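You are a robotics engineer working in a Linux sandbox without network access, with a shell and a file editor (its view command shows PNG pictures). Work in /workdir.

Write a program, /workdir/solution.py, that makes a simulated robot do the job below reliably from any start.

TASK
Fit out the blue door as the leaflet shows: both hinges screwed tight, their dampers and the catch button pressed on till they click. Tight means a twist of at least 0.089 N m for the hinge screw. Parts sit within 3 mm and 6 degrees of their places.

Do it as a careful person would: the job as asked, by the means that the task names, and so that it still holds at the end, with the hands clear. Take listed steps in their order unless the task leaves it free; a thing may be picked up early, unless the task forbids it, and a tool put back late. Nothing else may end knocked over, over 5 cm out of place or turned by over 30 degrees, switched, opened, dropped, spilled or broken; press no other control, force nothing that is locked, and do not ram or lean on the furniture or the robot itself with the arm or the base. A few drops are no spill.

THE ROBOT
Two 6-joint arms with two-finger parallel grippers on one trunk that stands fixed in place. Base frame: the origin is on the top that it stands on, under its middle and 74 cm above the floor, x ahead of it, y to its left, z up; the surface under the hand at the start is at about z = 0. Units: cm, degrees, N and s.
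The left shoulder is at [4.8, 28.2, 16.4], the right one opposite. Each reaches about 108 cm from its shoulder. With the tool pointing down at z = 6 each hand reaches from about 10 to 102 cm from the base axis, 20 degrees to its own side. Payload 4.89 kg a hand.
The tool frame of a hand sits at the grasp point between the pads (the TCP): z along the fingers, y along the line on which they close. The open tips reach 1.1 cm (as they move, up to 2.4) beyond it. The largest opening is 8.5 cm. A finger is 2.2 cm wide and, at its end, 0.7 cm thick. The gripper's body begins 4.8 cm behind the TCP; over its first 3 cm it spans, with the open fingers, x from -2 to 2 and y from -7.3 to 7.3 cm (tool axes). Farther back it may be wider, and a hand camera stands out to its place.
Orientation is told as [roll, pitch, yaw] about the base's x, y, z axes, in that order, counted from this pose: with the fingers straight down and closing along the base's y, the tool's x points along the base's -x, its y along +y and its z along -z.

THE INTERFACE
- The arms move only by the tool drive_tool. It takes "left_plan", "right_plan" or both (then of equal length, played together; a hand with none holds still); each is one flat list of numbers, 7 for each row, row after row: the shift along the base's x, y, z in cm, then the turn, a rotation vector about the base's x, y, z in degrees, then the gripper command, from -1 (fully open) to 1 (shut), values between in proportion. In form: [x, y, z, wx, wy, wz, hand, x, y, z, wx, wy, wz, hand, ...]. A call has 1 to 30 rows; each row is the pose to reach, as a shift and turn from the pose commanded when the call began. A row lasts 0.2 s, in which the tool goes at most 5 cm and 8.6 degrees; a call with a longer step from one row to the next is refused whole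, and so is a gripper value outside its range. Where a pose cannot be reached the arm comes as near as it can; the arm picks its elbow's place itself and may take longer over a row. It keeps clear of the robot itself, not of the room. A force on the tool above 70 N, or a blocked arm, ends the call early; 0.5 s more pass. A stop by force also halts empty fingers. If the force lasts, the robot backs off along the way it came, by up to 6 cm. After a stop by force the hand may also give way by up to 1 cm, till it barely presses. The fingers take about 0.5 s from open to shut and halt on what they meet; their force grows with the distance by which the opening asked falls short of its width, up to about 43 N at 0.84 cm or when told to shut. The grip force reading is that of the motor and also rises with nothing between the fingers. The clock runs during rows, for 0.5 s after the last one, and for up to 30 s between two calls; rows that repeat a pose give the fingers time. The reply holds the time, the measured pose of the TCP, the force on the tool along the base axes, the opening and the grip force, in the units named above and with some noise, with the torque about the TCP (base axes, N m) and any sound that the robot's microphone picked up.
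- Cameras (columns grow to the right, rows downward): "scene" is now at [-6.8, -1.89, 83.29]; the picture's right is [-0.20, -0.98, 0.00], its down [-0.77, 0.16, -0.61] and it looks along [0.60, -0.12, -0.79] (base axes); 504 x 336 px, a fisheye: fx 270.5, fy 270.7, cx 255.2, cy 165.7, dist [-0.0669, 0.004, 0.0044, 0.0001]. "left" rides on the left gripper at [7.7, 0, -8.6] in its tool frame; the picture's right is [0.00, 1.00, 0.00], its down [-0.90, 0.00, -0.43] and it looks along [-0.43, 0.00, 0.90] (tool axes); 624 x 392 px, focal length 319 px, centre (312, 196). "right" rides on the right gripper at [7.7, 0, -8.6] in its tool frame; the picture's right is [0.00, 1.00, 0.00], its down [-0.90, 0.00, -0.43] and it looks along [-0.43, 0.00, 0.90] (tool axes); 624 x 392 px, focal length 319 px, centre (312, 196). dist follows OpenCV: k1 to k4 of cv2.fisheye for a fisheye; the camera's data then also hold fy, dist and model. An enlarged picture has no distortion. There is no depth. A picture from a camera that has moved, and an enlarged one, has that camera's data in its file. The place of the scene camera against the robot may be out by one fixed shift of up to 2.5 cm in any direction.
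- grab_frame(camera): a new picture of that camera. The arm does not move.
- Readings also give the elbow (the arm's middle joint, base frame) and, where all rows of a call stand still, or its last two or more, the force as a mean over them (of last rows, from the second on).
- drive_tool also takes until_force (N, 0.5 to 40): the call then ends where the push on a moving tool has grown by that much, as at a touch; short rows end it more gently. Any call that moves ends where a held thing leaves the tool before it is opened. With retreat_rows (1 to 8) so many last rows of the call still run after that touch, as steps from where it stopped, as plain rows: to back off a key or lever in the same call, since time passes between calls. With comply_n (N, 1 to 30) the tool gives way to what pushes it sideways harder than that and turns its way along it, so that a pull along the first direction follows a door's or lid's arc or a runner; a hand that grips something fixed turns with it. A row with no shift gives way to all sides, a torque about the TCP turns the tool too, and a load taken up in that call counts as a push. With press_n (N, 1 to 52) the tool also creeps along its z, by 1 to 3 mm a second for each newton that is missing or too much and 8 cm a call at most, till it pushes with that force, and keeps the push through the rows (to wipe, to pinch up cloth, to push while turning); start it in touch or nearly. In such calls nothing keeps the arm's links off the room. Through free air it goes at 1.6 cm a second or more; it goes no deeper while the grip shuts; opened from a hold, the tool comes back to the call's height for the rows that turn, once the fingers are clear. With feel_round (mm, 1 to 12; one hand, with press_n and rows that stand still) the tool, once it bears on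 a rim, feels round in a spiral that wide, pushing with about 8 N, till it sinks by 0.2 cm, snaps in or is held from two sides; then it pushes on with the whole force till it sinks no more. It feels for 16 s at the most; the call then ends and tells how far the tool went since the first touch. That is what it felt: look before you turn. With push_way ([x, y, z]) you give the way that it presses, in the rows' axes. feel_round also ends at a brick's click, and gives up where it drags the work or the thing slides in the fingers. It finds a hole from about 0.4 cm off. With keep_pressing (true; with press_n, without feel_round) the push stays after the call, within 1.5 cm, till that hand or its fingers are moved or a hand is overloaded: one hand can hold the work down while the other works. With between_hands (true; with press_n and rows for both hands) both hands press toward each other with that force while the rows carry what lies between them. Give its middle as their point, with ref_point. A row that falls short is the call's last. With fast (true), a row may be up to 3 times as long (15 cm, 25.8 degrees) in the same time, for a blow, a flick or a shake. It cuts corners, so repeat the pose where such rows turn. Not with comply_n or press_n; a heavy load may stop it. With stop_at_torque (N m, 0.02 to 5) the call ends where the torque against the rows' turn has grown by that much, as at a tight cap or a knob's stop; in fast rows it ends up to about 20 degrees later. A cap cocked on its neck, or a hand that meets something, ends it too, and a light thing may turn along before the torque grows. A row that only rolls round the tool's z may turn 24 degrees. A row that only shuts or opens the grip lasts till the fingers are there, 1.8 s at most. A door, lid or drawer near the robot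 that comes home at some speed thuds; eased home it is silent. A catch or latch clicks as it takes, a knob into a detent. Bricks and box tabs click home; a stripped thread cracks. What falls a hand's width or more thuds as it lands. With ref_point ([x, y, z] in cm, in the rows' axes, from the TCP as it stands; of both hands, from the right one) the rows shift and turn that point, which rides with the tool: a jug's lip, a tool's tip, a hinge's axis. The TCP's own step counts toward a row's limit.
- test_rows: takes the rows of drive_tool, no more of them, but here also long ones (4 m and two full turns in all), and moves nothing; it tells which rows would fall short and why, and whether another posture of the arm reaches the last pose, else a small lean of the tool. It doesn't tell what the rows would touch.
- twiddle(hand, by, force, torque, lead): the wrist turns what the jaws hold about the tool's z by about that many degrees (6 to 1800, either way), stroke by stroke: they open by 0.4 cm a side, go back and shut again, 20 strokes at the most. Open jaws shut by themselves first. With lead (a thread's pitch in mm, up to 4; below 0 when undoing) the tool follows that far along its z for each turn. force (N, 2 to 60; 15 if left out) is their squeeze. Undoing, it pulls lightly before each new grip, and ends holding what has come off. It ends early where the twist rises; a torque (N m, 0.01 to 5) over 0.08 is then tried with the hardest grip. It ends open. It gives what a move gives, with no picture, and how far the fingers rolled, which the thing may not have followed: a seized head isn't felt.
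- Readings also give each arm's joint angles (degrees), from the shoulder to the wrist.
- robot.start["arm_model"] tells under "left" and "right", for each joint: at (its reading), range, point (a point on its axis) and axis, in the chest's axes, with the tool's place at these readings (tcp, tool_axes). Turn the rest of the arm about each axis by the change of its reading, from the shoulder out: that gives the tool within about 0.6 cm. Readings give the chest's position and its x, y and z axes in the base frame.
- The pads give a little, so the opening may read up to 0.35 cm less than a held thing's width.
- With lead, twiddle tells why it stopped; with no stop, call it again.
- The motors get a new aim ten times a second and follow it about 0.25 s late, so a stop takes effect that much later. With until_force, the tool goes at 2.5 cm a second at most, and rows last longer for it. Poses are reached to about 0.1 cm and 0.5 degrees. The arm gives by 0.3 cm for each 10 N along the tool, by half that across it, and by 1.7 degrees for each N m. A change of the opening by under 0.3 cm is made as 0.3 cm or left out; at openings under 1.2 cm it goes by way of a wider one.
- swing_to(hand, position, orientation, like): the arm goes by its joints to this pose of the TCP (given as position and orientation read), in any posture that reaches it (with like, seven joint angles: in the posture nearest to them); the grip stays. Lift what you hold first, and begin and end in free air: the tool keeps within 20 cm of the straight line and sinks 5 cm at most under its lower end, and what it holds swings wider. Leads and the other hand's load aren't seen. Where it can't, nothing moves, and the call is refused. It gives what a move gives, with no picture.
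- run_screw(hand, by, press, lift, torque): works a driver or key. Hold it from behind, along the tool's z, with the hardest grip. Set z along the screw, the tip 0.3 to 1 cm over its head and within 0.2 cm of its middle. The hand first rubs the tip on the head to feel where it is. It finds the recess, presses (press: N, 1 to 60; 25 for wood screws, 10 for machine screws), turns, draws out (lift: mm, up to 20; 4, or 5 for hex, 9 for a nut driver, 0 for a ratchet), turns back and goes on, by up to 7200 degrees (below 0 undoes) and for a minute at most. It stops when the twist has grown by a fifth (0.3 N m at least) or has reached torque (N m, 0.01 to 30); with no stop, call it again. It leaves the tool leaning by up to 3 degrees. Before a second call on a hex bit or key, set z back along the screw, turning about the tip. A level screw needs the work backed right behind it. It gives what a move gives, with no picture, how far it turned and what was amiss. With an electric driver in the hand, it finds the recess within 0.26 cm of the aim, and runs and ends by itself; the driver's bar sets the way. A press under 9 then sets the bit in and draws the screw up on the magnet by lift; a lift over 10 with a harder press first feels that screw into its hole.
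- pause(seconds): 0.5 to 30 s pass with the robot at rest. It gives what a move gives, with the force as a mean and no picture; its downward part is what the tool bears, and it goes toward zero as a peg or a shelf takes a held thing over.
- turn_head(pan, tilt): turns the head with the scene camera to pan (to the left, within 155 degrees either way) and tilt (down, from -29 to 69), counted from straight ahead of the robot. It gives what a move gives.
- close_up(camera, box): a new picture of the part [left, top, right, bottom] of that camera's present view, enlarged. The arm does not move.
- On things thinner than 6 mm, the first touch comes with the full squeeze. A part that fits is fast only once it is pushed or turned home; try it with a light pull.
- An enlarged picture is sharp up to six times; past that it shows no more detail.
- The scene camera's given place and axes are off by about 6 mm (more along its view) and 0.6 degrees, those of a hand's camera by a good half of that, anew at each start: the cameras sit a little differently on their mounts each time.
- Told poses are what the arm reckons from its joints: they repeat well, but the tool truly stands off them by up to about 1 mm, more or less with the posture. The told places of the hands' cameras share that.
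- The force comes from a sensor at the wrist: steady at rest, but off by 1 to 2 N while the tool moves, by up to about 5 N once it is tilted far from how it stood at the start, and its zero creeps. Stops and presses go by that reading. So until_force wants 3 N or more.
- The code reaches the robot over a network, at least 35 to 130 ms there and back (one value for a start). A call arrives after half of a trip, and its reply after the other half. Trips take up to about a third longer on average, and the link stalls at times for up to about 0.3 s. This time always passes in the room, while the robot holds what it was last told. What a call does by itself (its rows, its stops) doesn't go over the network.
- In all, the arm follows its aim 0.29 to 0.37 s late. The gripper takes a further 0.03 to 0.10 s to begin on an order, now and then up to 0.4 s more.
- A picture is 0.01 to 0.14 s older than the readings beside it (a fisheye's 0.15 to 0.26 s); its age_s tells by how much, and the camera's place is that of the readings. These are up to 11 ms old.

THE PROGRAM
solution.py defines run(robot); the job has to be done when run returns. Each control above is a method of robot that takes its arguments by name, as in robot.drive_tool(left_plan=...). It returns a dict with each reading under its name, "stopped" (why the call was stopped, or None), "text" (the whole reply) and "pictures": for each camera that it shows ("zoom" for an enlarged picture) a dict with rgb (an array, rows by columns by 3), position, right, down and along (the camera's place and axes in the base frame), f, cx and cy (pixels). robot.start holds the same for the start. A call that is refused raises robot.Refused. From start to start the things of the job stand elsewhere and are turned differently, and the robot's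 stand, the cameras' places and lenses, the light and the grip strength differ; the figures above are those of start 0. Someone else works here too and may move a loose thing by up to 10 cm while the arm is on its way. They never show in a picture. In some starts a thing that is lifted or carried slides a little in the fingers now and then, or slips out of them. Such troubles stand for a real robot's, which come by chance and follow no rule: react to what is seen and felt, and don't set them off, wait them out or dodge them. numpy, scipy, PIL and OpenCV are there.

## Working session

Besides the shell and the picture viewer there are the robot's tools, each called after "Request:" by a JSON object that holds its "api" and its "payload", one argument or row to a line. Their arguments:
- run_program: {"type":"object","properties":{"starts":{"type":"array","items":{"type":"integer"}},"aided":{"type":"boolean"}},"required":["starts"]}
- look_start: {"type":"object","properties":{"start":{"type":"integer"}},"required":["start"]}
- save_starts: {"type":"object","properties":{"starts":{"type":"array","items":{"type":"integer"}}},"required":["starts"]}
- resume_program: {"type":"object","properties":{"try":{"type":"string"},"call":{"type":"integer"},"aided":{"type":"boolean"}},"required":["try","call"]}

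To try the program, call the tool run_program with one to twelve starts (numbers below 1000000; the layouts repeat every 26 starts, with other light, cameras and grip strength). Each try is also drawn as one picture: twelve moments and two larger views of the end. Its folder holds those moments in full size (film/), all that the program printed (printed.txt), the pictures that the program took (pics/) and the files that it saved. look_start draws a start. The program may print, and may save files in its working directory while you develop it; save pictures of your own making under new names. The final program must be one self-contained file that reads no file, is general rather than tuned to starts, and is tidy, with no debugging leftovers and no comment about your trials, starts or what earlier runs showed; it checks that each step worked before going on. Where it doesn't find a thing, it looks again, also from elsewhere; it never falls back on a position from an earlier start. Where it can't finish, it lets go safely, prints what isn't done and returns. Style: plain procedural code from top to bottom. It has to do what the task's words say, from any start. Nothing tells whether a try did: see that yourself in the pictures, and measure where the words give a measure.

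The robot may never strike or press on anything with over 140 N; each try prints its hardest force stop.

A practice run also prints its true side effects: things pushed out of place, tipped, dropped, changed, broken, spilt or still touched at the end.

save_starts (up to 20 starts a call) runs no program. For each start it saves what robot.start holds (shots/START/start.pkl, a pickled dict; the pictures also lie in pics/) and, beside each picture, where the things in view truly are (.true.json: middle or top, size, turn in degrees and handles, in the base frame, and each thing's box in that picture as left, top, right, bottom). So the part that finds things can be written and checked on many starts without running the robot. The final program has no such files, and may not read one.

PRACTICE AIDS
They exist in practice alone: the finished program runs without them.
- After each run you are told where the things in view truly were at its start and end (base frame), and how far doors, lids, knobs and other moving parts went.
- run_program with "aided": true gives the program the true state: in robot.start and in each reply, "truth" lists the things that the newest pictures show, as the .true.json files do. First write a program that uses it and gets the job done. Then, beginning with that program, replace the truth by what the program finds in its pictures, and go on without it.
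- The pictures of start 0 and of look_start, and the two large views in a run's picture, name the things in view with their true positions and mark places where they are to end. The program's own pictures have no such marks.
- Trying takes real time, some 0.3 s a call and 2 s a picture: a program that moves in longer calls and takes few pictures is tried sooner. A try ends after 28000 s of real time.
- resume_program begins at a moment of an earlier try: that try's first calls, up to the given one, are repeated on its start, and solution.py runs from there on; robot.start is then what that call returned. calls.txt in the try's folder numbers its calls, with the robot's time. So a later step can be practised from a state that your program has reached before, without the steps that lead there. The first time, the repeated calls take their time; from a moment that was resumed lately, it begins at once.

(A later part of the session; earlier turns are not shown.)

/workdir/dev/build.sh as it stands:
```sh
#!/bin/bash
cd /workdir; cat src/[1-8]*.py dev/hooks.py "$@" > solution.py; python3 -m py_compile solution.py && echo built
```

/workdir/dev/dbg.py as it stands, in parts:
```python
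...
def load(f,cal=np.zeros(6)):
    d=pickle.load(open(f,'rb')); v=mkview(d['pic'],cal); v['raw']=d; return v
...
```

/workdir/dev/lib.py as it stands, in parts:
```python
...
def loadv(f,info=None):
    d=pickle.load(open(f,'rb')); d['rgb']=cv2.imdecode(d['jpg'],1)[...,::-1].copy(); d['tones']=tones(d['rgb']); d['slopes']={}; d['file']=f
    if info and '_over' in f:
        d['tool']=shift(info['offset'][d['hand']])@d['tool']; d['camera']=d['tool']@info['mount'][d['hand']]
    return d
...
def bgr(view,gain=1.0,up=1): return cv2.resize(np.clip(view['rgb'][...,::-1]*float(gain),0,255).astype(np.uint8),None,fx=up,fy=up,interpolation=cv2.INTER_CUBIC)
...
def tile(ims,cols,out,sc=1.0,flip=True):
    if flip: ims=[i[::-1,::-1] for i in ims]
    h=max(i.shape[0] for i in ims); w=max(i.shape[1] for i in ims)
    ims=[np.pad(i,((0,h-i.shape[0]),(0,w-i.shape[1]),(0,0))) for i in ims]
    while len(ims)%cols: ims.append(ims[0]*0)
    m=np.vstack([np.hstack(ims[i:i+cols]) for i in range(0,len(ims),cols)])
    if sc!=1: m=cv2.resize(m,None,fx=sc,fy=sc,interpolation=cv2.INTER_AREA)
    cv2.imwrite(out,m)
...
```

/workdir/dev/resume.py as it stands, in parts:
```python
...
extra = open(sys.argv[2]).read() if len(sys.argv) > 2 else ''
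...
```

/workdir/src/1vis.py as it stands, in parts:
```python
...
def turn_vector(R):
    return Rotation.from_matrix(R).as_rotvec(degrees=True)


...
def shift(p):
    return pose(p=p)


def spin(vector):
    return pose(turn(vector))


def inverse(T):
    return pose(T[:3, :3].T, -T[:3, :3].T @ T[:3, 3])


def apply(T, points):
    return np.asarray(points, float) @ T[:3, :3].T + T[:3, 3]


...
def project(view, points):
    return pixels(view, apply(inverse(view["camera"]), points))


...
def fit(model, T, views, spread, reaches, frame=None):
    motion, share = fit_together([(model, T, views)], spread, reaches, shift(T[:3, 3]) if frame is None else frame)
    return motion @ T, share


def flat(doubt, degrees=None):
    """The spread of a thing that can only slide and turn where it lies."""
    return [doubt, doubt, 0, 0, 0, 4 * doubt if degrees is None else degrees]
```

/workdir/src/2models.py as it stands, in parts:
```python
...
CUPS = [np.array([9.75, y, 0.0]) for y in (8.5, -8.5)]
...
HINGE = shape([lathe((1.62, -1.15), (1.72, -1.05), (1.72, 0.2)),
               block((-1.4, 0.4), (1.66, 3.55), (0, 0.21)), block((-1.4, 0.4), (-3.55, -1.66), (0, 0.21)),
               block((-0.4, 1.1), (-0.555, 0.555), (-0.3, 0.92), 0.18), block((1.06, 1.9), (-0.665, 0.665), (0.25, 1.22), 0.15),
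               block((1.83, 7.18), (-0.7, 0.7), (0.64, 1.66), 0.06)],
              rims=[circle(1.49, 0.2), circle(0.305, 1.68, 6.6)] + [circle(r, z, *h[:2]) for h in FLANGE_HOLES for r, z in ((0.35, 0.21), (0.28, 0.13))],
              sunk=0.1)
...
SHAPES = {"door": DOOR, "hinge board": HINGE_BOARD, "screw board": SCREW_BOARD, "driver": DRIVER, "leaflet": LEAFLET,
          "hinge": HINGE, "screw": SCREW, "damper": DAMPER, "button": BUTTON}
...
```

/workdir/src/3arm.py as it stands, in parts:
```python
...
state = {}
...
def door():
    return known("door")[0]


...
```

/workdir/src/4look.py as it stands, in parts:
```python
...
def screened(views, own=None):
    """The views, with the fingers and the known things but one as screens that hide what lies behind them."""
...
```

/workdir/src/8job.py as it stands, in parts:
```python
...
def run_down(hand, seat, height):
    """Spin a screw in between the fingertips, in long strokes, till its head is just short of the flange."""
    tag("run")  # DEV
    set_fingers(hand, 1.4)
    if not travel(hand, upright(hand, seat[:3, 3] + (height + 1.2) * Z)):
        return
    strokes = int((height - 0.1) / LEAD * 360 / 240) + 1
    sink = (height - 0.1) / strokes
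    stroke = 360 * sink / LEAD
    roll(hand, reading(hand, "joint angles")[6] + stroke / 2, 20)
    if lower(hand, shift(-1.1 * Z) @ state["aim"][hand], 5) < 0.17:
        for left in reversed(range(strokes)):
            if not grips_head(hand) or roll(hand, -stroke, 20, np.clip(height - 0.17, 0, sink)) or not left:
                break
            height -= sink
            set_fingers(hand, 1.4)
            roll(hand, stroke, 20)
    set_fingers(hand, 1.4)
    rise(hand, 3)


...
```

```bash
cd /workdir
cat > dev/notes.sh <<'EOF'
#!/bin/bash
grep -vE "^[0-9]+ |^   view|^$|^cand|^door|^leaflet|^driver|^board|^dict_keys" /workdir/runs/$1/log.txt | sed 's/  */ /g' | cut -c1-${2:-150}
EOF
cat > dev/calls.sh <<'EOF'
#!/bin/bash
# calls.sh try from to
awk -v a=$2 -v b=$3 '/^[0-9]+ /{n=$1} n>=a && n<=b' /workdir/runs/$1/log.txt | sed 's/  */ /g; s/ J \[[^]]*\]//; s/\[ /[/g; s/ \]/]/g; s/stopped in row/STOP/; s/(.... hand)//; s/(..... hand)//' | cut -c1-${4:-200}
EOF
chmod +x dev/*.sh; dev/notes.sh 044_start1 | tail -n +20
```

```text
located hinge [31.99 -0.79 2.85] from [32.009 -0.819 2.796] tilt 18.0 share 0.66
PLAN hinge {'cost': -1.62, 'contact': [0.0, 0.0, 2.0], 'width': 1.4, 'opening': 2.4, 'up': [0.0, -0.0, 1.0], 'rough': False, 'gap': 0.6, 'hand': 'left
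hover [ 0.03 -0.016 0. ] 0.1 share 0.71
track door [-0.04 -0.018 0. ] -0.15 share 0.75
load hinge [ 0.02 -0.008 0.039] [-0.838 -0.073 0.233] share 0.71
entry [0.034 0.062 0.035]
CHECKPOINT 232 fast real 254 cpu 34
track door [0.066 0.01 0. ] 0.01 share 0.55
measured hinge [-0.006 0.06 0.08 ] [-0.235 -0.046 -0.546] share 0.63
CHECKPOINT 243 hinge real 267 cpu 34
located hinge [27.944 16.962 1.891] from [27.944 16.98 1.877] tilt 18.0 share 0.60
PLAN hinge {'cost': -0.72, 'contact': [-0.0, 0.0, 2.3], 'width': 1.4, 'opening': 2.4, 'up': [0.0, 0.0, 1.0], 'rough': False, 'gap': 0.6, 'hand': 'left
hover [ 0.018 -0.012 0. ] 0.2 share 0.65
track door [-0.02 -0.048 0. ] -0.07 share 0.70
load hinge [-0.035 -0.001 0.018] [-0.002 0.221 -0.144] share 0.71
entry [ 0.012 -0.006 0.055]
CHECKPOINT 271 fast real 313 cpu 40
track door [-0.027 -0.019 0. ] 0.03 share 0.48
measured hinge [0.02 0.032 0.108] [-0.154 -0.109 -0.105] share 0.62
CHECKPOINT 280 screw real 319 cpu 40
located screw [ 45.013 -32.76 1.749] from [ 44.979 -32.773 1.792] tilt 3.0 share 0.50
track screw board [ 0.004 -0. 0. ] 0.02 share 0.70
PLAN screw {'cost': -1.62, 'contact': [-0.0, 0.0, 2.18], 'width': 0.88, 'opening': 1.88, 'up': [0.0, -0.05, 1.0], 'rough': False, 'gap': 0.6, 'hand': 
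hover [0.021 0.008 0. ] 0.0 share 0.61
track door [-0.001 0.046 0. ] 0.09 share 0.39
load screw [ 0.002 0.007 -0.005] [ 2.598 3.452 -0.067] share 0.61
entry [-0. -0.046 -0.057]
pull 0.8
SETBACK entry
track door [-0.03 -0.07 0. ] 0.1 share 0.35
load screw [ 0.004 -0.001 0.002] [ 0.143 1.141 -0.005] share 0.64
entry [-0.023 0.041 -0.067]
pull -0.1
SETBACK entry
track door [-0.052 0.021 0. ] 0.15 share 0.35
load screw [ 0.012 -0.005 0.001] [ 0.077 0.989 -0.034] share 0.63
entry [ 0.029 -0.026 -0.038]
pull 0.6
SETBACK entry
track door [-0.035 0.018 0. ] 0.02 share 0.36
load screw [ 0.009 -0.003 0.002] [-0.193 0.844 -0.021] share 0.62
entry [ 0.028 0.002 -0.028]
pull 0.3
SETBACK entry
SETBACK set_in
CHECKPOINT 341 screw real 488 cpu 77
located screw [ 31.926 -12.899 2.65 ] from [ 31.893 -12.919 2.724] tilt 0.0 share 0.58
track door [0. 0. 0.] 0.0 share 0.00
PLAN screw {'cost': -1.62, 'contact': [-0.0, -0.0, 2.18], 'width': 0.88, 'opening': 1.88, 'up': [0.0, 0.0, 1.0], 'rough': False, 'gap': 0.6, 'hand': '
hover [ 0.014 -0.005 0. ] 0.1 share 0.59
track door [ 0.013 -0.043 0. ] -0.15 share 0.51
load screw [-0.003 -0.015 -0.006] [-1.706 1.831 0.026] share 0.58
entry [-0. -0.005 -0.071]
pull 0.8
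SETBACK entry
track door [ 0.001 -0.009 0. ] 0.11 share 0.42
load screw [ 0.005 0.02 -0.003] [0.304 1.064 0.13 ] share 0.54
entry [ 0.008 -0.042 -0.038]
pull 0.2
SETBACK entry
track door [-0.008 -0.049 0. ] -0.13 share 0.51
load screw [ 0.005 -0.005 -0.004] [-0.093 1.494 0.023] share 0.59
entry [ 0.016 -0.003 -0.052]
pull 0.4
SETBACK entry
track door [-0.001 0.024 0. ] -0.04 share 0.57
load screw [ 0.007 -0.002 -0.006] [-0.417 1.21 0.084] share 0.60
entry [-0.004 0.032 -0.042]
pull 0.1
SETBACK entry
SETBACK set_in
CHECKPOINT 399 screw real 621 cpu 102
located screw [ 31.906 -12.981 2.652] from [ 31.874 -12.97 2.71 ] tilt 1.0 share 0.61
track door [0. 0. 0.] 0.0 share 0.00
PLAN screw {'cost': -1.62, 'contact': [0.0, -0.0, 2.18], 'width': 0.88, 'opening': 1.88, 'up': [0.0, -0.0, 1.0], 'rough': False, 'gap': 0.6, 'hand': '
hover [0.018 0.012 0. ] 0.0 share 0.55
track door [-0.033 0.007 0. ] 0.06 share 0.54
load screw [0.022 0.002 0.004] [-0.568 2.413 -0.075] share 0.58
entry [-0.022 0.026 -0.072]
pull 0.8
SETBACK entry
track door [-0.021 0.019 0. ] 0.24 share 0.44
load screw [ 0.007 -0.004 -0.002] [-0.407 1.64 -0.062] share 0.56
entry [-0.019 0.032 -0.049]
pull 0.2
SETBACK entry
track door [-0.042 0.03 0. ] -0.1 share 0.52
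load screw [ 0.007 -0.001 -0.004] [-0.322 0.963 0.079] share 0.57
entry [ 0.029 -0.027 -0.063]
pull 0.3
SETBACK entry
track door [ 0.022 -0.031 0. ] 0.0 share 0.57
load screw [ 0.007 -0. -0.005] [-0.017 1.475 0.057] share 0.62
entry [-0.016 0.017 -0.024]
pull 0.3
SETBACK entry
SETBACK set_in
CHECKPOINT 457 screw real 755 cpu 130
located screw [ 31.85 -12.931 2.635] from [ 31.844 -12.925 2.705] tilt 0.0 share 0.62
track door [0. 0. 0.] 0.0 share 0.00
PLAN screw {'cost': -1.62, 'contact': [-0.0, -0.0, 2.18], 'width': 0.88, 'opening': 1.88, 'up': [0.0, -0.0, 1.0], 'rough': False, 'gap': 0.6, 'hand': 
hover [0.023 0.007 0. ] 0.0 share 0.59
track door [-0.042 0. 0. ] 0.07 share 0.55
load screw [-0.003 -0.003 -0.011] [-0.584 1.126 -0.003] share 0.56
entry [ 0.012 0. -0.074]
pull 0.8
SETBACK entry
track door [-0. 0.011 0. ] 0.09 share 0.48
load screw [ 0.011 -0.004 0.002] [-0.429 1.396 0.027] share 0.52
entry [-0.035 -0.013 -0.074]
pull 0.6
SETBACK entry
track door [-0.04 -0.022 0. ] 0.11 share 0.45
load screw [ 0.014 -0.001 0.003] [-0.583 0.931 0.065] share 0.56
entry [ 0.005 0.016 -0.055]
pull 1.1
SETBACK entry
track door [-0.001 0.047 0. ] -0.2 share 0.56
load screw [ 0.011 -0.005 -0. ] [-0.632 1.454 -0.012] share 0.56
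entry [-0.022 0.007 -0.031]
pull 6.2
CHECKPOINT 512 fast real 904 cpu 167
track door [-0.023 0.009 0. ] 0.12 share 0.43
measured screw [0.013 0.002 0.977] [ 0.323 0.498 -0.105] share 0.59
track door [-0.066 -0.01 0. ] 0.21 share 0.42
measured screw [ 0.001 -0.002 0.107] [ 0.073 0.273 -0.076] share 0.48
flange -0.063
CHECKPOINT 604 screw real 1154 cpu 169
located screw [ 52.743 -19.703 0.357] from [ 52.735 -19.688 0.357] tilt 79.0 share 0.37
PLAN screw {'cost': 0.16, 'contact': [-0.85, -0.0, 2.18], 'width': 0.88, 'opening': 1.88, 'up': [0.0, 0.0, 1.0], 'rough': False, 'gap': 0.26, 'hand': 
hover [-0.004 -0.02 0. ] 0.1 share 0.59
track door [-0.007 0.032 0. ] 0.42 share 0.38
load screw [ 0.02 -0.006 -0.01 ] [ 0.462 0.18 -0.194] share 0.73
entry [0.051 0.034 0.006]
pull 0.6
SETBACK entry
track door [0.008 0.044 0. ] 0.1 share 0.36
load screw [ 0.02 -0.001 -0.007] [-0.132 0.223 0.121] share 0.72
entry [-0.013 -0.062 -0.018]
pull 6.3
CHECKPOINT 643 fast real 1256 cpu 195
track door [-0.143 0.021 0. ] 0.11 share 0.38
measured screw [ 0.044 -0.001 0.974] [ 0.661 0.313 -0.23 ] share 0.59
track door [-0.027 -0.022 0. ] 0.23 share 0.36
measured screw [ 0.029 -0.01 0.091] [-0.207 0.221 -0.072] share 0.49
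flange -0.073
CHECKPOINT 737 screw real 1548 cpu 197
located screw [ 43.732 -24.145 1.257] from [ 43.748 -24.15 1.257] tilt 79.0 share 0.47
track screw board [-0. -0.023 0. ] -0.05 share 0.60
PLAN screw {'cost': 0.98, 'contact': [-0.85, -0.0, 2.18], 'width': 0.88, 'opening': 1.42, 'up': [0.0, 0.0, 1.0], 'rough': False, 'gap': 0.18, 'hand': 
hover [ 0.018 -0.01 0. ] 0.1 share 0.68
track door [-0.124 0.011 0. ] -0.66 share 0.41
load screw [ 0.012 -0. -0.011] [-0.051 0.287 0.033] share 0.75
entry [ 0.018 -0.097 0.008]
pull 7.6
CHECKPOINT 765 fast real 1609 cpu 213
track door [-0.151 -0.062 0. ] 1.39 share 0.36
measured screw [0.093 0.022 1.008] [-0.159 -0.324 0.157] share 0.56
track door [ 0.03 -0.001 0. ] -0.19 share 0.29
measured screw [0.064 0.007 0.953] [ 0.279 0.312 -0.156] share 0.61
track door [-0.075 -0.007 0. ] -0.07 share 0.36
measured screw [0.068 0.003 0.126] [-0.204 0.574 -0.146] share 0.47
flange -0.073
CHECKPOINT 877 screw real 1936 cpu 216
located screw [ 42.657 -40.263 1.257] from [ 42.664 -40.243 1.257] tilt 79.0 share 0.50
track screw board [0.016 0.102 0. ] -0.0 share 0.80
PLAN screw {'cost': 0.42, 'contact': [-0.85, -0.0, 2.18], 'width': 0.88, 'opening': 1.42, 'up': [0.0, 0.0, 1.0], 'rough': False, 'gap': 0.26, 'hand': 
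hover [-0.008 0.016 0. ] 0.3 share 0.57
track door [-0.162 -0.027 0. ] -1.81 share 0.37
load screw [ 0.006 -0.004 0.009] [-1.828 1.834 -0.514] share 0.70
entry [-0.046 -0.032 0.106]
pull 1.0
SETBACK entry
track door [-0.013 -0.01 0. ] 0.05 share 0.38
load screw [-0.004 -0.003 0.005] [-1.182 1.074 -0.98 ] share 0.73
entry [0.004 0.01 0.17 ]
pull 0.4
SETBACK entry
track door [0.003 0.012 0. ] 0.05 share 0.40
load screw [-0.004 -0.001 0.006] [-1.084 0.162 -1.064] share 0.73
entry [-0.012 0.008 0.165]
pull 0.5
SETBACK entry
track door [-0.157 0.062 0. ] -2.17 share 0.39
load screw [-0.006 0.005 0.005] [ 0.413 -0.047 -0.255] share 0.71
entry [ 0.117 -0.039 0.14 ]
pull 1.3
SETBACK entry
SETBACK set_in
CHECKPOINT 941 screw real 2056 cpu 222
located screw [ 45.359 -16.95 2.761] from [ 45.16 -17.979 2.75 ] tilt 56.0 share 0.36
located screw [ 45.135 -16.813 2.247] from [ 45.359 -16.95 2.761] tilt 105.0 share 0.49
track door [-0.11 0.089 0. ] -0.78 share 0.49
PLAN screw None None
SETBACK take
CHECKPOINT 959 screw real 2083 cpu 235
located screw [ 45.141 -16.787 2.227] from [ 45.135 -16.813 2.247] tilt 106.0 share 0.49
track door [0.007 0.002 0. ] 0.01 share 0.52
PLAN screw None None
SETBACK take
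CHECKPOINT 968 screw real 2097 cpu 241
located screw [ 45.114 -16.776 2.248] from [ 45.141 -16.787 2.227] tilt 107.0 share 0.53
track door [-0.029 0.005 0. ] 0.04 share 0.53
PLAN screw None None
SETBACK take
CHECKPOINT 977 screw real 2111 cpu 247
located screw [ 45.127 -16.791 2.269] from [ 45.114 -16.776 2.248] tilt 106.0 share 0.52
track door [0.017 0.002 0. ] -0.01 share 0.52
PLAN screw None None
SETBACK take
CHECKPOINT 986 screw real 2126 cpu 254
located screw [ 45.133 -16.756 2.19 ] from [ 45.127 -16.791 2.269] tilt 107.0 share 0.46
track door [-0.008 0.001 0. ] 0.06 share 0.45
PLAN screw None None
SETBACK take
CHECKPOINT 995 screw real 2139 cpu 260
located screw [ 45.115 -16.785 2.241] from [ 45.133 -16.756 2.19 ] tilt 106.0 share 0.54
track door [-0.007 0.006 0. ] -0.03 share 0.51
PLAN screw None None
SETBACK take
CHECKPOINT 1004 screw real 2152 cpu 266
located screw [ 45.13 -16.797 2.248] from [ 45.115 -16.785 2.241] tilt 105.0 share 0.48
track door [ 0.014 -0.012 0. ] -0.1 share 0.53
PLAN screw None None
SETBACK take
CHECKPOINT 1013 screw real 2164 cpu 272
located screw [ 45.133 -16.797 2.239] from [ 45.13 -16.797 2.248] tilt 105.0 share 0.48
track door [ 0.003 -0.002 0. ] -0.0 share 0.52
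PLAN screw None None
SETBACK take
CHECKPOINT 1022 screw real 2176 cpu 278
located screw [ 45.126 -16.802 2.253] from [ 45.133 -16.797 2.239] tilt 105.0 share 0.51
track door [-0.005 -0.002 0. ] -0.03 share 0.51
PLAN screw None None
SETBACK take
CHECKPOINT 1031 screw real 2188 cpu 284
located screw [ 45.131 -16.779 2.241] from [ 45.126 -16.802 2.253] tilt 104.0 share 0.47
track door [0.003 0.019 0. ] 0.07 share 0.52
PLAN screw None None
SETBACK take
CHECKPOINT 1040 screw real 2200 cpu 291
located screw [ 45.142 -16.782 2.223] from [ 45.131 -16.779 2.241] tilt 106.0 share 0.46
track door [ 0.01 -0.014 0. ] -0.07 share 0.51
PLAN screw None None
SETBACK take
CHECKPOINT 1051 end real 2219 cpu 298
```

```bash
cd /workdir; dev/notes.sh 044_start3
```

```text
cal right 9 [-0.536 -0.109 0.011 -0.004 -0.018 -0.638 -0.124 -0.533 -0.588 0.019 -0.07 0.296] 0.5201504071315295
cal left 9 [ 0.017 -0.032 0.026 0.009 -0.016 -0.108 -0.334 0.015 -0.879 0.017 0.212 0.032] 0.5241429633095384
located hinge [38.204 43.412 1.181] from [38.316 43.748 1.2 ] tilt 24.0 share 0.71
located hinge [25.489 21.93 2.159] from [25.644 22.13 1.2 ] tilt 7.0 share 0.69
located damper [36.001 17.443 1.352] from [35.85 17.4 1.2 ] tilt 26.0 share 0.74
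located damper [34.63 30.281 1.838] from [34.711 30.345 1.2 ] tilt 0.0 share 0.64
located button [ 32.292 -22.079 1.916] from [ 32.4 -22. 1.2] tilt 0.0 share 0.64
located screw [ 25.541 -21.987 1.257] from [ 25.2 -21.8 1.2] tilt 79.0 share 0.49
track screw board [ 0. -0.048 0. ] -0.15 share 0.59
located screw [ 33.785 -33.661 1.257] from [ 33.6 -33.4 1.2] tilt 79.0 share 0.40
track screw board [0. 0. 0.] 0.0 share 0.00
located screw [ 43.525 -36.933 1.257] from [ 43.4 -36.6 1.2] tilt 79.0 share 0.37
track screw board [-0.1 -0. 0. ] 0.08 share 0.46
located screw [ 27.522 -17.456 0.357] from [ 27.8 -17. 1.2] tilt 79.0 share 0.37
track screw board [-0. 0.055 0. ] 0.06 share 0.53
CHECKPOINT 183 hinge real 174 cpu 20
located hinge [38.201 43.422 1.159] from [38.204 43.412 1.181] tilt 24.0 share 0.71
PLAN hinge {'cost': -1.62, 'contact': [-0.0, -0.0, 2.0], 'width': 1.4, 'opening': 2.4, 'up': [0.2, 0.2, 0.96], 'rough': False, 'gap': 0.6, 'hand': 'le
hover [0.037 0.007 0. ] 0.1 share 0.70
track door [-0.022 -0.044 0. ] -0.17 share 0.76
load hinge [-0. -0.022 0.03 ] [-0.008 -0.162 -0.017] share 0.74
entry [-0.018 -0.009 0.019]
CHECKPOINT 213 fast real 231 cpu 26
track door [-0.011 0.02 0. ] 0.07 share 0.45
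measured hinge [-0.026 0.012 0.01 ] [-0.184 0.203 -0.096] share 0.66
CHECKPOINT 223 hinge real 242 cpu 26
located hinge [25.492 21.941 2.157] from [25.489 21.93 2.159] tilt 7.0 share 0.68
PLAN hinge {'cost': -1.62, 'contact': [-0.0, -0.0, 2.0], 'width': 1.4, 'opening': 2.4, 'up': [-0.01, -0.02, 1.0], 'rough': False, 'gap': 0.6, 'hand': 
hover [ 0.016 -0.03 0. ] 0.2 share 0.65
track door [ 0.024 -0.002 0. ] -0.04 share 0.82
load hinge [ 0.017 -0.01 -0.005] [-0.17 0.005 -0.007] share 0.63
entry [ 0.021 -0.021 -0.001]
CHECKPOINT 250 fast real 287 cpu 33
track door [ 0.009 -0.043 0. ] 0.01 share 0.62
measured hinge [0.04 0.016 0.054] [-0.267 -0.092 0.084] share 0.68
CHECKPOINT 259 screw real 294 cpu 34
located screw [ 25.551 -21.961 1.257] from [ 25.541 -21.987 1.257] tilt 79.0 share 0.47
track screw board [ 0. -0.002 0. ] 0.0 share 0.90
PLAN screw None None
SETBACK take
CHECKPOINT 271 screw real 342 cpu 61
located screw [ 33.77 -33.647 1.257] from [ 33.785 -33.661 1.257] tilt 79.0 share 0.49
track screw board [0. 0. 0.] 0.0 share 0.00
PLAN screw {'cost': 0.01, 'contact': [-0.85, 0.0, 2.18], 'width': 0.88, 'opening': 1.88, 'up': [0.0, 0.0, 1.0], 'rough': False, 'gap': 0.3, 'hand': 'r
hover [-0.033 0.008 0. ] 0.6 share 0.50
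track door [-0.047 0.036 0. ] -0.07 share 0.51
load screw [ 0.007 -0.006 -0.022] [1.396 0.522 0.525] share 0.57
load slid screw [ 0.169 -0.015 -0.225] [ 0.105 0.333 -0.6 ] share 0.69
entry [0.035 0.017 0.377]
SETBACK entry
track door [ 0.002 -0.012 0. ] 0.09 share 0.49
load screw [0.001 0.005 0.01 ] [1.592 0.717 0.836] share 0.70
entry [-0.032 0.017 0.387]
SETBACK entry
track door [-0.001 0.024 0. ] -0.05 share 0.53
load screw [ 0.002 -0.005 0.007] [-0.462 0.667 0.128] share 0.67
entry [-0.009 -0.034 0.368]
SETBACK entry
track door [-0.007 -0.009 0. ] 0.02 share 0.53
load screw [-0.004 -0.005 0.005] [-0.463 0.123 0.108] share 0.65
entry [ 0.008 -0.02 0.365]
SETBACK entry
SETBACK set_in
CHECKPOINT 332 screw real 511 cpu 83
located screw [40.165 10.678 2.524] from [40.117 11.14 3.055] tilt 39.0 share 0.21
located screw [40.192 10.942 2.588] from [40.165 10.678 2.524] tilt 17.0 share 0.25
located screw [41.771 7.496 2.157] from [42.4 6.6 2.5] tilt 79.0 share 0.19
located screw [42.057 8.303 2.828] from [41.771 7.496 2.157] tilt 105.0 share 0.28
located screw [37.377 17.402 1.686] from [37.8 18.2 1.2] tilt 74.0 share 0.21
located screw [37.494 18.13 1.578] from [37.377 17.402 1.686] tilt 26.0 share 0.21
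located screw [71.261 15.018 1.959] from [71.6 14. 1.2] tilt 124.0 share 0.10
located screw [34.767 8.466 1.378] from [35. 9.6 2.5] tilt 28.0 share 0.01
located screw [38.847 11.316 3.574] from [37.8 11.6 2.5] tilt 27.0 share 0.14
located screw [72.625 4.08 2.798] from [72.6 5.2 1.2] tilt 98.0 share 0.13
located screw [ 43.53 -36.943 1.257] from [ 43.525 -36.933 1.257] tilt 79.0 share 0.34
track screw board [-0.059 -0.095 0. ] 0.08 share 0.41
PLAN screw {'cost': -0.03, 'contact': [-0.85, 0.0, 2.18], 'width': 0.88, 'opening': 1.88, 'up': [0.0, 0.0, 1.0], 'rough': False, 'gap': 0.33, 'hand': 
hover [-0.001 0.029 0. ] 1.0 share 0.49
track door [-0.024 -0.073 0. ] -0.21 share 0.47
load screw [0.043 0.001 0.005] [-1.059 1.346 0.362] share 0.66
load slid screw [ 0.252 -0.003 -0.252] [-1.178 0.774 0.39 ] share 0.76
entry [0.018 0.006 0.433]
SETBACK entry
track door [ 0.016 -0.043 0. ] -0.0 share 0.52
load screw [0.001 0.002 0.017] [1.362 0.591 0.72 ] share 0.62
entry [-0.031 0.013 0.444]
SETBACK entry
track door [0.01 0.01 0. ] -0.0 share 0.49
load screw [-0.008 -0.008 0.011] [-0.559 0.59 -0.005] share 0.68
entry [ 0.029 -0.014 0.426]
SETBACK entry
track door [ 0.003 -0.01 0. ] 0.03 share 0.49
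load screw [-0.007 0. 0.01 ] [1.173 0.131 0.782] share 0.67
entry [0.01 0.002 0.4 ]
SETBACK entry
SETBACK set_in
CHECKPOINT 535 screw real 830 cpu 125
located screw [40.449 10.811 2.856] from [40.197 11.091 3.09 ] tilt 0.0 share 0.64
track door [-0.026 0.021 0. ] -0.54 share 0.56
PLAN screw {'cost': -1.62, 'contact': [0.0, 0.0, 2.18], 'width': 0.88, 'opening': 1.88, 'up': [0.0, -0.01, 1.0], 'rough': False, 'gap': 0.6, 'hand': '
hover [0.01 0.02 0. ] 0.1 share 0.63
track door [ 0.011 -0.018 0. ] 0.6 share 0.43
load screw [-0.019 -0.012 -0.02 ] [ 2.308 1.114 -0.043] share 0.65
entry [-0.045 0.058 -0.041]
pull 6.3
CHECKPOINT 564 fast real 925 cpu 154
track door [-0.019 0.027 0. ] -0.07 share 0.39
measured screw [ 0.014 -0. 0.993] [-0.792 0.061 -0.069] share 0.49
track door [-0.113 0.024 0. ] 0.05 share 0.43
measured screw [ 0.037 -0.027 0.857] [ 0.697 -0.255 0.014] share 0.54
track door [-0.011 -0.055 0. ] -0.08 share 0.42
measured screw [ 0.02 -0.009 0.811] [ 0.379 -0.189 0.136] share 0.47
track door [ 0.01 -0.018 0. ] 0.06 share 0.39
measured screw [-0.018 -0.001 0.798] [ 0.502 -0.282 -0.033] share 0.48
track door [-0.023 -0.03 0. ] -0.07 share 0.44
measured screw [ 0.025 -0.008 0.74 ] [-0.033 -0.398 -0.02 ] share 0.51
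track door [-0.078 -0.05 0. ] 0.17 share 0.41
measured screw [ 0.03 -0.029 0.598] [0.599 0.093 0.084] share 0.55
SETBACK fast
CHECKPOINT 674 end real 1067 cpu 160
```

```bash
cd /workdir; grep -B1 -A2 "^entry" runs/044_start1/log.txt | grep -E "^[0-9]+ set_screw|^pull" | sed 's/  */ /g; s/ Tq.*//; s/set_screw r t [0-9.]* n [0-9]*//; s/{.until_force.: 6}//' | paste - - - | awk 'NR<=2 || NR>=14' | cut -c1-220; dev/calls.sh 044_start3 573 600 170
```

```text
307   p [45.6 4.21 5.32] o [2.7, -1.1, -90.5] F [0.7, -0.1, 0.8]	308  p [45.6 4.2 5.65] o [2.8, -1.1, -90.5] F [0.6, 0.0, -0.4]	pull 0.8
316   p [45.54 4.28 5.31] o [2.9, -2.6, -90.0] F [1.0, -1.2, 1.2]	317  p [45.55 4.27 5.64] o [3.0, -2.6, -90.0] F [0.6, -0.1, -0.1]	pull -0.1
490   p [45.48 4.23 5.3 ] o [-0.7, -2.5, -89.9] F [0.1, -0.3, 1.5]	491  p [45.5 4.27 5.62] o [-0.8, -2.6, -89.9] F [0.2, 0.4, 0.2]	pull 0.6
499   p [45.5 4.27 5.32] o [-1.2, -3.7, -89.9] F [0.6, -0.3, 1.0]	500  p [45.52 4.3 5.62] o [-1.3, -3.7, -89.9] F [0.3, 0.1, -0.1]	pull 1.1
508   p [45.5 4.35 5.34] o [-1.8, -5.1, -89.8] F [1.0, 0.2, 1.5]	509  p [45.48 4.36 5.42] o [-1.9, -5.0, -89.8] F [0.5, 0.8, -5.3]	510  p [45.48 4.32 5.63] o [-1.9, -5.0, -89.8] F [0.2, -0.2, -5.5]
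631   p [46.65 -2.32 4.71] o [0.4, -28.7, 130.9] F [-0.4, 1.9, -0.8]	632  p [46.68 -2.3 5.1 ] o [0.4, -28.7, 130.9] F [-0.1, 1.7, -1.6]	pull 0.6
640   p [46.59 -2.37 4.67] o [0.3, -29.3, 131.0] F [-0.5, 1.8, -0.6]	641  p [46.53 -2.36 4.8 ] o [0.3, -29.1, 131.0] F [-0.4, 2.0, -8.3]	pull 6.3
762   p [ 46.51 -11.42 4.71] o [0.0, -29.3, -128.9] F [1.0, 1.5, 0.2]	763  p [ 46.44 -11.34 4.82] o [0.0, -28.9, -128.9] F [1.6, 1.0, -7.4]	pull 7.6
901   p [ 45.06 -19.75 4.97] o [-1.7, -25.9, 90.0] F [-0.6, 1.1, -0.2]	902  p [ 45.09 -19.74 5.27] o [-1.8, -25.8, 90.1] F [-0.4, 1.0, -1.5]	pull 1.0
910   p [ 45.01 -19.74 5.01] o [-3.1, -26.7, 89.1] F [-0.5, 0.4, 0.2]	911  p [ 45.02 -19.74 5.29] o [-3.2, -26.7, 89.1] F [0.0, 0.1, -0.1]	pull 0.4
919   p [ 44.96 -19.75 4.99] o [-2.9, -27.3, 87.6] F [0.6, 1.2, 0.2]	920  p [ 44.96 -19.75 5.28] o [-2.9, -27.3, 87.6] F [-0.3, 0.1, -0.5]	pull 0.5
928   p [ 44.86 -19.73 4.97] o [-2.7, -27.2, 84.9] F [-0.2, 0.8, -0.4]	929  p [ 44.76 -19.73 5.31] o [-2.8, -27.2, 84.9] F [-0.5, 0.6, -1.2]	pull 1.3
574 run l t 905.8 n 3 p [44.91 2.1 7.81] o [-0.1, 34.1, -90.3] F [-0.1, -1.1, 0.3] Tq [0.09, 0.0, 0.02] w 1.52 g 0.0 | 
576 run l t 908.9 n 11 p [40.19 11.05 6.65] o [0.1, 0.0, -90.2] F [0.7, -0.8, 0.5] Tq [0.11, 0.1, 0.05] w 1.52 g 0.1 | 
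577 run l t 910.2 n 3 p [40.2 11.06 6.65] o [-0.2, -0.3, -43.3] F [-0.3, -1.1, 0.6] Tq [0.14, -0.03, 0.05] w 1.52 g 0.0 | 
578 run l t 913.4 n 12 {'until_force': 5} p [40.09 11.19 5.55] o [-0.2, -0.3, -43.4] F [0.2, -0.9, 0.7] Tq [0.12, 0.03, 0.04] w 1.52 g 0.1 | 
579 run l t 914.9 n 3 p [40.1 11.2 5.56] o [-0.2, -0.2, -43.4] F [0.6, -0.3, 0.9] Tq [0.11, -0.03, 0.05] w 0.87 g 44.5 | 
580 run l t 917.5 n 12 p [40.09 11.14 5.45] o [-0.3, -0.1, 159.1] F [3.1, 1.0, 0.8] Tq [0.16, -0.07, 0.05] w 0.87 g 45.0 | left hand out of reach, approached as far as th
581 run l t 919.0 n 3 p [40.09 11.14 5.45] o [-0.3, -0.1, 159.1] F [0.3, -1.0, 0.6] Tq [0.13, 0.05, 0.04] w 1.44 g 0.0 | 
582 run l t 920.6 n 4 p [40.07 11.11 8.53] o [-0.3, -0.1, 159.1] F [0.4, -1.1, -0.1] Tq [0.16, 0.05, 0.04] w 1.44 g 0.1 | 
584 check_screw l t 923.3 n 9 p [35.88 14.46 12.28] o [0.0, -10.2, -155.9] F [0.5, -1.3, -0.6] Tq [0.18, 0.09, 0.01] w 1.44 g 0.1 | 
 view 153 check_screw
587 check_screw l t 926.0 n 8 p [30.44 10.31 7.82] o [0.1, 35.4, -155.7] F [-0.4, -1.0, 2.1] Tq [0.03, 0.08, 0.07] w 1.44 g 0.1 | 
 view 154 check_screw
590 check_screw l t 928.2 n 6 p [38.63 0.57 9.71] o [0.2, 8.4, -155.9] F [0.1, 0.0, 0.5] Tq [-0.01, 0.01, 0.03] w 1.44 g 0.0 | 
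 view 155 check_screw
track door [-0.113 0.024 0.] 0.05 share 0.43
measured screw [0.037 -0.027 0.857] [0.697 -0.255 0.014] share 0.54
592 run l t 930.5 n 3 p [38.63 0.58 9.71] o [0.2, 8.4, -155.9] F [0.2, -0.1, 0.4] Tq [0.0, 0.04, 0.03] w 1.44 g 0.1 | 
594 run l t 934.2 n 14 p [39.96 11.11 6.53] o [0.3, -0.2, -89.8] F [-0.2, -1.1, 0.3] Tq [0.15, -0.01, 0.04] w 1.44 g 0.0 | 
595 run l t 935.5 n 3 p [39.95 11.11 6.53] o [0.2, -0.1, -46.1] F [0.2, -0.7, 0.5] Tq [0.1, 0.03, 0.06] w 1.44 g 0.1 | 
596 run l t 938.7 n 12 {'until_force': 5} p [40.05 11.2 5.42] o [0.2, -0.1, -46.2] F [0.3, -0.9, 0.3] Tq [0.12, 0.03, 0.06] w 1.44 g 0.1 | 
597 run l t 940.2 n 3 p [40.02 11.18 5.43] o [0.2, -0.1, -46.2] F [0.4, -0.5, 0.3] Tq [0.05, 0.06, 0.05] w 0.87 g 44.8 | 
598 run l t 942.8 n 11 p [40.01 11.11 5.32] o [-0.5, -0.2, 158.9] F [0.9, 3.0, 0.4] Tq [0.17, 0.03, 0.06] w 0.87 g 44.4 | left hand out of reach, approached as far as the
599 run l t 944.7 n 3 p [40.01 11.11 5.32] o [-0.5, -0.2, 158.7] F [0.2, -0.7, 0.5] Tq [0.08, 0.03, 0.05] w 1.37 g 0.1 | 
600 run l t 946.3 n 4 p [39.97 10.99 8.37] o [-0.1, 0.0, 159.1] F [0.3, -1.0, 0.0] Tq [0.12, 0.05, 0.04] w 1.37 g 0.0 | 
```

```bash
cd /workdir; grep -E "^(577|580|598) " runs/044_start3/log.txt | sed 's/.* J /J /' | cut -c1-400; grep -E "^[0-9]+ run" runs/044_start1/log.txt | head -8 | sed 's/  */ /g; s/ F .* J / J /' | cut -c1-200; python3 - <<'EOF'
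import pickle
d,e=pickle.load(open('/workdir/runs/044_start3/ck0259_screw.pkl','rb'))
print(d['start']['arm_model']['left']['range'])
EOF
dev/calls.sh 044_start1 562 603 190 | grep tighten | sed 's/tighten r t [0-9.]* //; s/{.stop_at_torque.: 0.094}/ST/'
```

```text
J [ 25   8   0 126 135  90 -18] |  
J [  25   10    0  127  137   90 -176] |  left hand out of reach, approached as far as the arm can: row 9 (row 9: joint 6 at its end (1 is at the shoulder); short by 0.1 cm and 10.0 degrees)
J [  26   10    0  127  137   90 -176] |  left hand out of reach, approached as far as the arm can: row 9 (row 9: joint 6 at its end (1 is at the shoulder); short by 0.2 cm and 22.0 degrees)
523 run r t 765.8 n 3 p [49.62 -4.69 8.66] o [0.0, 34.3, -89.9] J [ 13 17 0 122 148 57 105] | 
525 run r t 770.0 n 16 p [47.16 0.6 8.25] o [13.5, -4.0, 16.3] J [ 28 19 0 112 138 78 12] | 
526 run r t 773.6 n 15 p [45.47 4.23 6.59] o [0.2, 0.0, 90.2] J [ 37 26 0 102 127 90 -53] | 
527 run r t 774.9 n 3 p [45.48 4.23 6.59] o [0.2, 0.0, 146.3] J [ 37 26 0 102 127 90 -110] | 
528 run r t 777.8 n 11 {'until_force': 5} p [45.42 4.19 5.52] o [0.2, 0.0, 146.3] J [ 37 26 0 103 129 90 -110] | 
529 run r t 779.3 n 3 p [45.42 4.2 5.52] o [0.2, 0.0, 146.3] J [ 37 26 0 103 129 90 -110] | 
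530 run r t 782.2 n 11 p [45.4 4.2 5.44] o [0.2, 0.0, -72.7] J [ 37 26 0 103 130 90 110] | 
531 run r t 783.6 n 3 p [45.4 4.2 5.43] o [0.2, 0.0, -72.7] J [ 37 26 0 103 130 90 110] | 
[[-170.0, 170.0], [-95.0, 112.0], [0.0, 0.0], [2.0, 164.0], [-66.0, 273.0], [-170.0, 170.0], [-175.0, 175.0]]
570 n 3 p [49.75 -4.27 8.69] o [0.0, 36.7, -72.9] F [-0.4, 0.9, -1.7] Tq [0.02, 0.09, -0.02] w 1.44 g 0.0 | 
572 n 16 p [47.05 0.93 8.3] o [13.9, -2.5, 27.5] F [0.5, 1.4, -0.8] Tq [-0.16, 0.09, 0.04] w 1.44 g 0.1 | 
573 n 15 p [45.29 4.22 5.64] o [0.0, 0.0, 90.3] F [1.2, 0.5, 0.2] Tq [-0.06, 0.19, 0.03] w 1.44 g 0.1 | 
574 n 16 {'until_force': 4} p [45.32 4.19 4.39] o [0.0, 0.0, 90.3] F [0.6, 0.2, 1.3] Tq [-0.02, 0.1, 0.03] w 1.44 g 0.0 | STOP 14 : the force on the tool changed by as much
575 n 3 p [45.31 4.16 4.49] o [0.0, 0.0, 90.3] F [0.7, 0.2, 0.5] Tq [-0.02, 0.13, 0.03] w 1.44 g 0.0 | 
576 n 11 p [45.4 4.2 4.45] o [0.0, -0.1, 125.7] F [0.6, 0.5, 0.7] Tq [-0.05, 0.08, 0.0] w 1.44 g 0.0 | 
577 n 3 p [45.4 4.19 4.46] o [0.0, -0.2, 125.7] F [0.1, -0.6, 1.3] Tq [-0.02, 0.18, 0.0] w 0.87 g 45.9 | 
578 n 18 ST p [45.37 4.19 4.43] o [0.0, -0.1, 55.6] F [0.3, 0.8, 0.8] Tq [-0.08, 0.06, 0.04] w 0.87 g 46.2 | 
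579 n 3 p [45.37 4.2 4.47] o [0.0, -0.1, 55.6] F [0.4, 0.5, 0.3] Tq [-0.08, 0.06, 0.02] w 1.44 g 0.0 | 
580 n 20 p [45.38 4.21 4.43] o [0.1, -0.2, 125.7] F [0.2, 0.2, 0.2] Tq [-0.03, 0.04, -0.01] w 1.44 g 0.0 | 
581 n 3 p [45.38 4.22 4.44] o [0.1, -0.2, 125.7] F [0.7, 0.5, 0.6] Tq [-0.05, 0.09, -0.01] w 0.87 g 45.9 | 
582 n 18 ST p [45.39 4.21 4.41] o [0.1, -0.2, 55.8] F [0.5, 0.5, 0.7] Tq [-0.07, 0.06, 0.02] w 0.87 g 45.6 | 
583 n 3 p [45.39 4.21 4.49] o [0.1, -0.2, 55.8] F [0.2, 0.0, 0.7] Tq [0.0, 0.05, 0.02] w 1.44 g 0.1 | 
584 n 20 p [45.4 4.24 4.47] o [0.1, -0.3, 125.4] F [0.6, 0.8, 0.7] Tq [-0.09, 0.1, 0.01] w 1.44 g 0.1 | 
585 n 3 p [45.39 4.22 4.47] o [0.2, -0.3, 125.4] F [0.0, -0.3, 0.9] Tq [-0.15, 0.2, 0.02] w 0.87 g 45.7 | 
586 n 18 ST p [45.4 4.22 4.44] o [0.1, -0.1, 55.7] F [0.7, -0.6, -0.2] Tq [0.08, 0.1, 0.05] w 0.87 g 46.2 | 
587 n 3 p [45.4 4.22 4.43] o [0.1, -0.1, 55.7] F [0.9, 0.0, -0.7] Tq [0.01, 0.13, 0.03] w 1.44 g 0.0 | 
588 n 20 p [45.42 4.25 4.49] o [0.2, -0.1, 125.6] F [0.5, 0.5, -0.4] Tq [-0.06, 0.09, 0.0] w 1.44 g 0.2 | 
589 n 3 p [45.4 4.23 4.48] o [0.2, -0.2, 125.6] F [-0.9, -1.0, 0.1] Tq [0.0, 0.11, 0.0] w 0.87 g 45.9 | 
590 n 18 ST p [45.4 4.22 4.45] o [0.1, -0.1, 55.5] F [1.0, 1.1, 0.1] Tq [-0.09, 0.11, 0.01] w 0.87 g 45.9 | 
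591 n 3 p [45.4 4.22 4.44] o [0.1, -0.1, 55.5] F [0.4, 0.6, 0.1] Tq [-0.08, 0.08, 0.01] w 1.44 g 0.1 | 
592 n 20 p [45.42 4.24 4.42] o [0.1, -0.2, 125.6] F [-0.2, 0.5, 0.4] Tq [-0.07, -0.01, 0.01] w 1.44 g 0.0 | 
593 n 3 p [45.39 4.23 4.43] o [0.1, -0.2, 125.6] F [-0.8, 0.7, 0.3] Tq [-0.07, -0.06, 0.02] w 0.87 g 46.2 | 
594 n 18 ST p [45.39 4.22 4.4] o [0.1, -0.4, 59.2] F [0.1, 1.1, 0.0] Tq [-0.13, 0.0, -0.03] w 0.87 g 45.3 | STOP 18 : the torque grew by the amount a
595 n 3 p [45.37 4.22 4.38] o [0.1, -0.4, 59.3] F [-0.1, 1.5, 0.2] Tq [-0.22, 0.0, 0.02] w 1.44 g 0.0 | 
596 n 19 p [45.35 4.21 4.5] o [0.0, -0.2, 125.4] F [-0.4, 0.7, -0.1] Tq [-0.11, -0.02, 0.01] w 1.44 g 0.1 | 
597 n 3 p [45.35 4.21 4.5] o [0.0, -0.2, 125.4] F [-0.2, 0.9, -0.2] Tq [-0.13, -0.02, 0.01] w 0.87 g 45.6 | 
598 n 18 ST p [45.35 4.21 4.5] o [0.0, -0.2, 124.6] F [0.4, 0.4, -0.3] Tq [0.0, 0.05, -0.09] w 0.87 g 45.4 | STOP 2 : the torque grew by the amount a
599 n 3 p [45.35 4.21 4.5] o [0.0, -0.2, 124.7] F [0.6, 0.0, 0.0] Tq [0.01, 0.1, -0.01] w 1.37 g 0.0 | 
600 n 3 p [45.35 4.21 4.49] o [0.0, -0.2, 125.7] F [0.1, 0.6, 0.0] Tq [-0.07, 0.04, 0.02] w 1.37 g 0.0 | 
601 n 3 p [45.35 4.21 4.49] o [0.0, -0.2, 125.7] F [-0.1, 0.7, 0.1] Tq [-0.09, 0.03, 0.0] w 0.87 g 45.5 | 
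602 n 21 p [45.35 4.22 4.47] o [-0.1, -0.2, 75.9] F [0.4, 1.3, 0.9] Tq [-0.21, 0.04, 0.06] w 0.87 g 45.9 | 
603 n 3 p [45.35 4.22 4.47] o [-0.1, -0.2, 75.4] F [0.0, 0.8, 0.6] Tq [-0.13, 0.02, 0.02] w 1.44 g 0.0 | 
```

```bash
cd /workdir; sed -i 's/roll(hand, reading(hand, "joint angles")\[6\] + stroke \/ 2, 20)/roll(hand, stroke \/ 2 - SIDE[hand] * reading(hand, "joint angles")[6], 20)/' src/8job.py; cat >> dev/lib.py <<'EOF'
def loadck(f):
    d,e=pickle.load(open(f,'rb'))
    class R: pass
    r=R(); r.start=d.pop('start'); state.clear(); state.update(d); state['robot']=r; state['reply']=d.get('last')
    for t in state['things']: t['shape']=SHAPES[t['kind']]
    return e
def viewtimes(run):
    out={}; t=0
    for l in open('/workdir/runs/%s/log.txt'%run):
        w=l.split()
        if w and w[0].isdigit() and 't' in w: t=float(w[w.index('t')+1])
        if w and w[0]=='view': out[int(w[1])]=t
    return out
EOF
cd dev; cat > t.py <<'EOF'
from lib import *
for run,ck in (('044_start3','ck0259_screw.pkl'),('044_start1','ck0280_screw.pkl')):
    loadck('/workdir/runs/%s/%s'%(run,ck)); times=viewtimes(run)
    D=door()['pose']; state['things']=[]
    for f in sorted(glob.glob('/workdir/runs/%s/v*.pkl'%run)):
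        n=int(os.path.basename(f)[1:4])
        if times[n]<300: continue
        d=pickle.load(open(f,'rb'))
        H=D@shift(CUPS[1]); uv=project(d,apply(H,[[0,0,0],[7,0,1.6],[-.5,3,0],[-.5,-3,0]]))
        if (uv>5).all() and (uv<[619,387]).all():
            v=screened([loadv(f)])
            T,s=max((fit(HINGE,H@spin(a*Z),v,flat(.3,2),[.6,.4,.25,.15,.1]) for a in (-4,0,4)),key=lambda f:f[1])
            off=inverse(H)@T
            print(run,os.path.basename(f),times[n],off[:2,3],turn_vector(off[:3,:3])[2].round(2),round(s,2))
EOF
OMP_NUM_THREADS=1 python3 t.py
```

```text
044_start3 v073_check_hinge.pkl 322.1 [ 0.02  -0.001] 0.06 0.54
044_start3 v074_check_hinge.pkl 326.2 [ 0.06  -0.008] 0.32 0.55
044_start3 v075_check_hinge.pkl 329.2 [0.024 0.054] 0.2 0.45
044_start3 v106_over.pkl 566.5 [0.036 0.133] 0.35 0.29
044_start3 v107_over.pkl 568.8 [0.092 0.174] 1.08 0.29
044_start1 v075_set_hinge.pkl 333.6 [-0.032  0.032] -0.74 0.21
044_start1 v077_check_hinge.pkl 347.1 [-0.005 -0.018] -0.13 0.47
044_start1 v078_check_hinge.pkl 349.3 [0.059 0.029] 0.01 0.45
044_start1 v079_check_hinge.pkl 352.2 [-0.035  0.097] -0.11 0.41
044_start1 v167_set_screw.pkl 1529.5 [-0.468  0.013] -2.04 0.57
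044_start1 v169_set_screw.pkl 1539.3 [-0.479  0.006] -2.01 0.56
044_start1 v171_set_screw.pkl 1549.3 [-0.476  0.024] -1.96 0.56
044_start1 v173_set_screw.pkl 1559.2 [-0.496  0.041] -1.97 0.55
```

```bash
cd /workdir/dev; cat > t.py <<'EOF'
from lib import *
ims=[]
for run,k in (('044_start3',0),('044_start1',-10)):
    fs=sorted(glob.glob('/workdir/runs/%s/*set_screw*'%run))
    print(fs[k], fs[k+1])
    ims+=[bgr(loadv(fs[k]),1.3),bgr(loadv(fs[k+1]),1.3)]
fs=sorted(glob.glob('/workdir/runs/044_start1/*set_screw*'))
ims+=[bgr(loadv(fs[-6]),1.3)]
fs=sorted(glob.glob('/workdir/runs/044_start1/*see_screw*'))
ims+=[bgr(loadv(fs[-1]),1.3)]
tile(ims,2,'/tmp/b.png')
EOF
OMP_NUM_THREADS=1 python3 t.py; grep -A3 "PLAN screw {" ../runs/044_start3/log.txt | grep PLAN | cut -c150-
```

```text
/workdir/runs/044_start3/v083_set_screw.pkl /workdir/runs/044_start3/v084_set_screw.pkl
/workdir/runs/044_start1/v152_set_screw.pkl /workdir/runs/044_start1/v153_set_screw.pkl
right', 'direct': True} 55.0
 'right', 'direct': True} 60.0
'left', 'direct': True} 0.0
```

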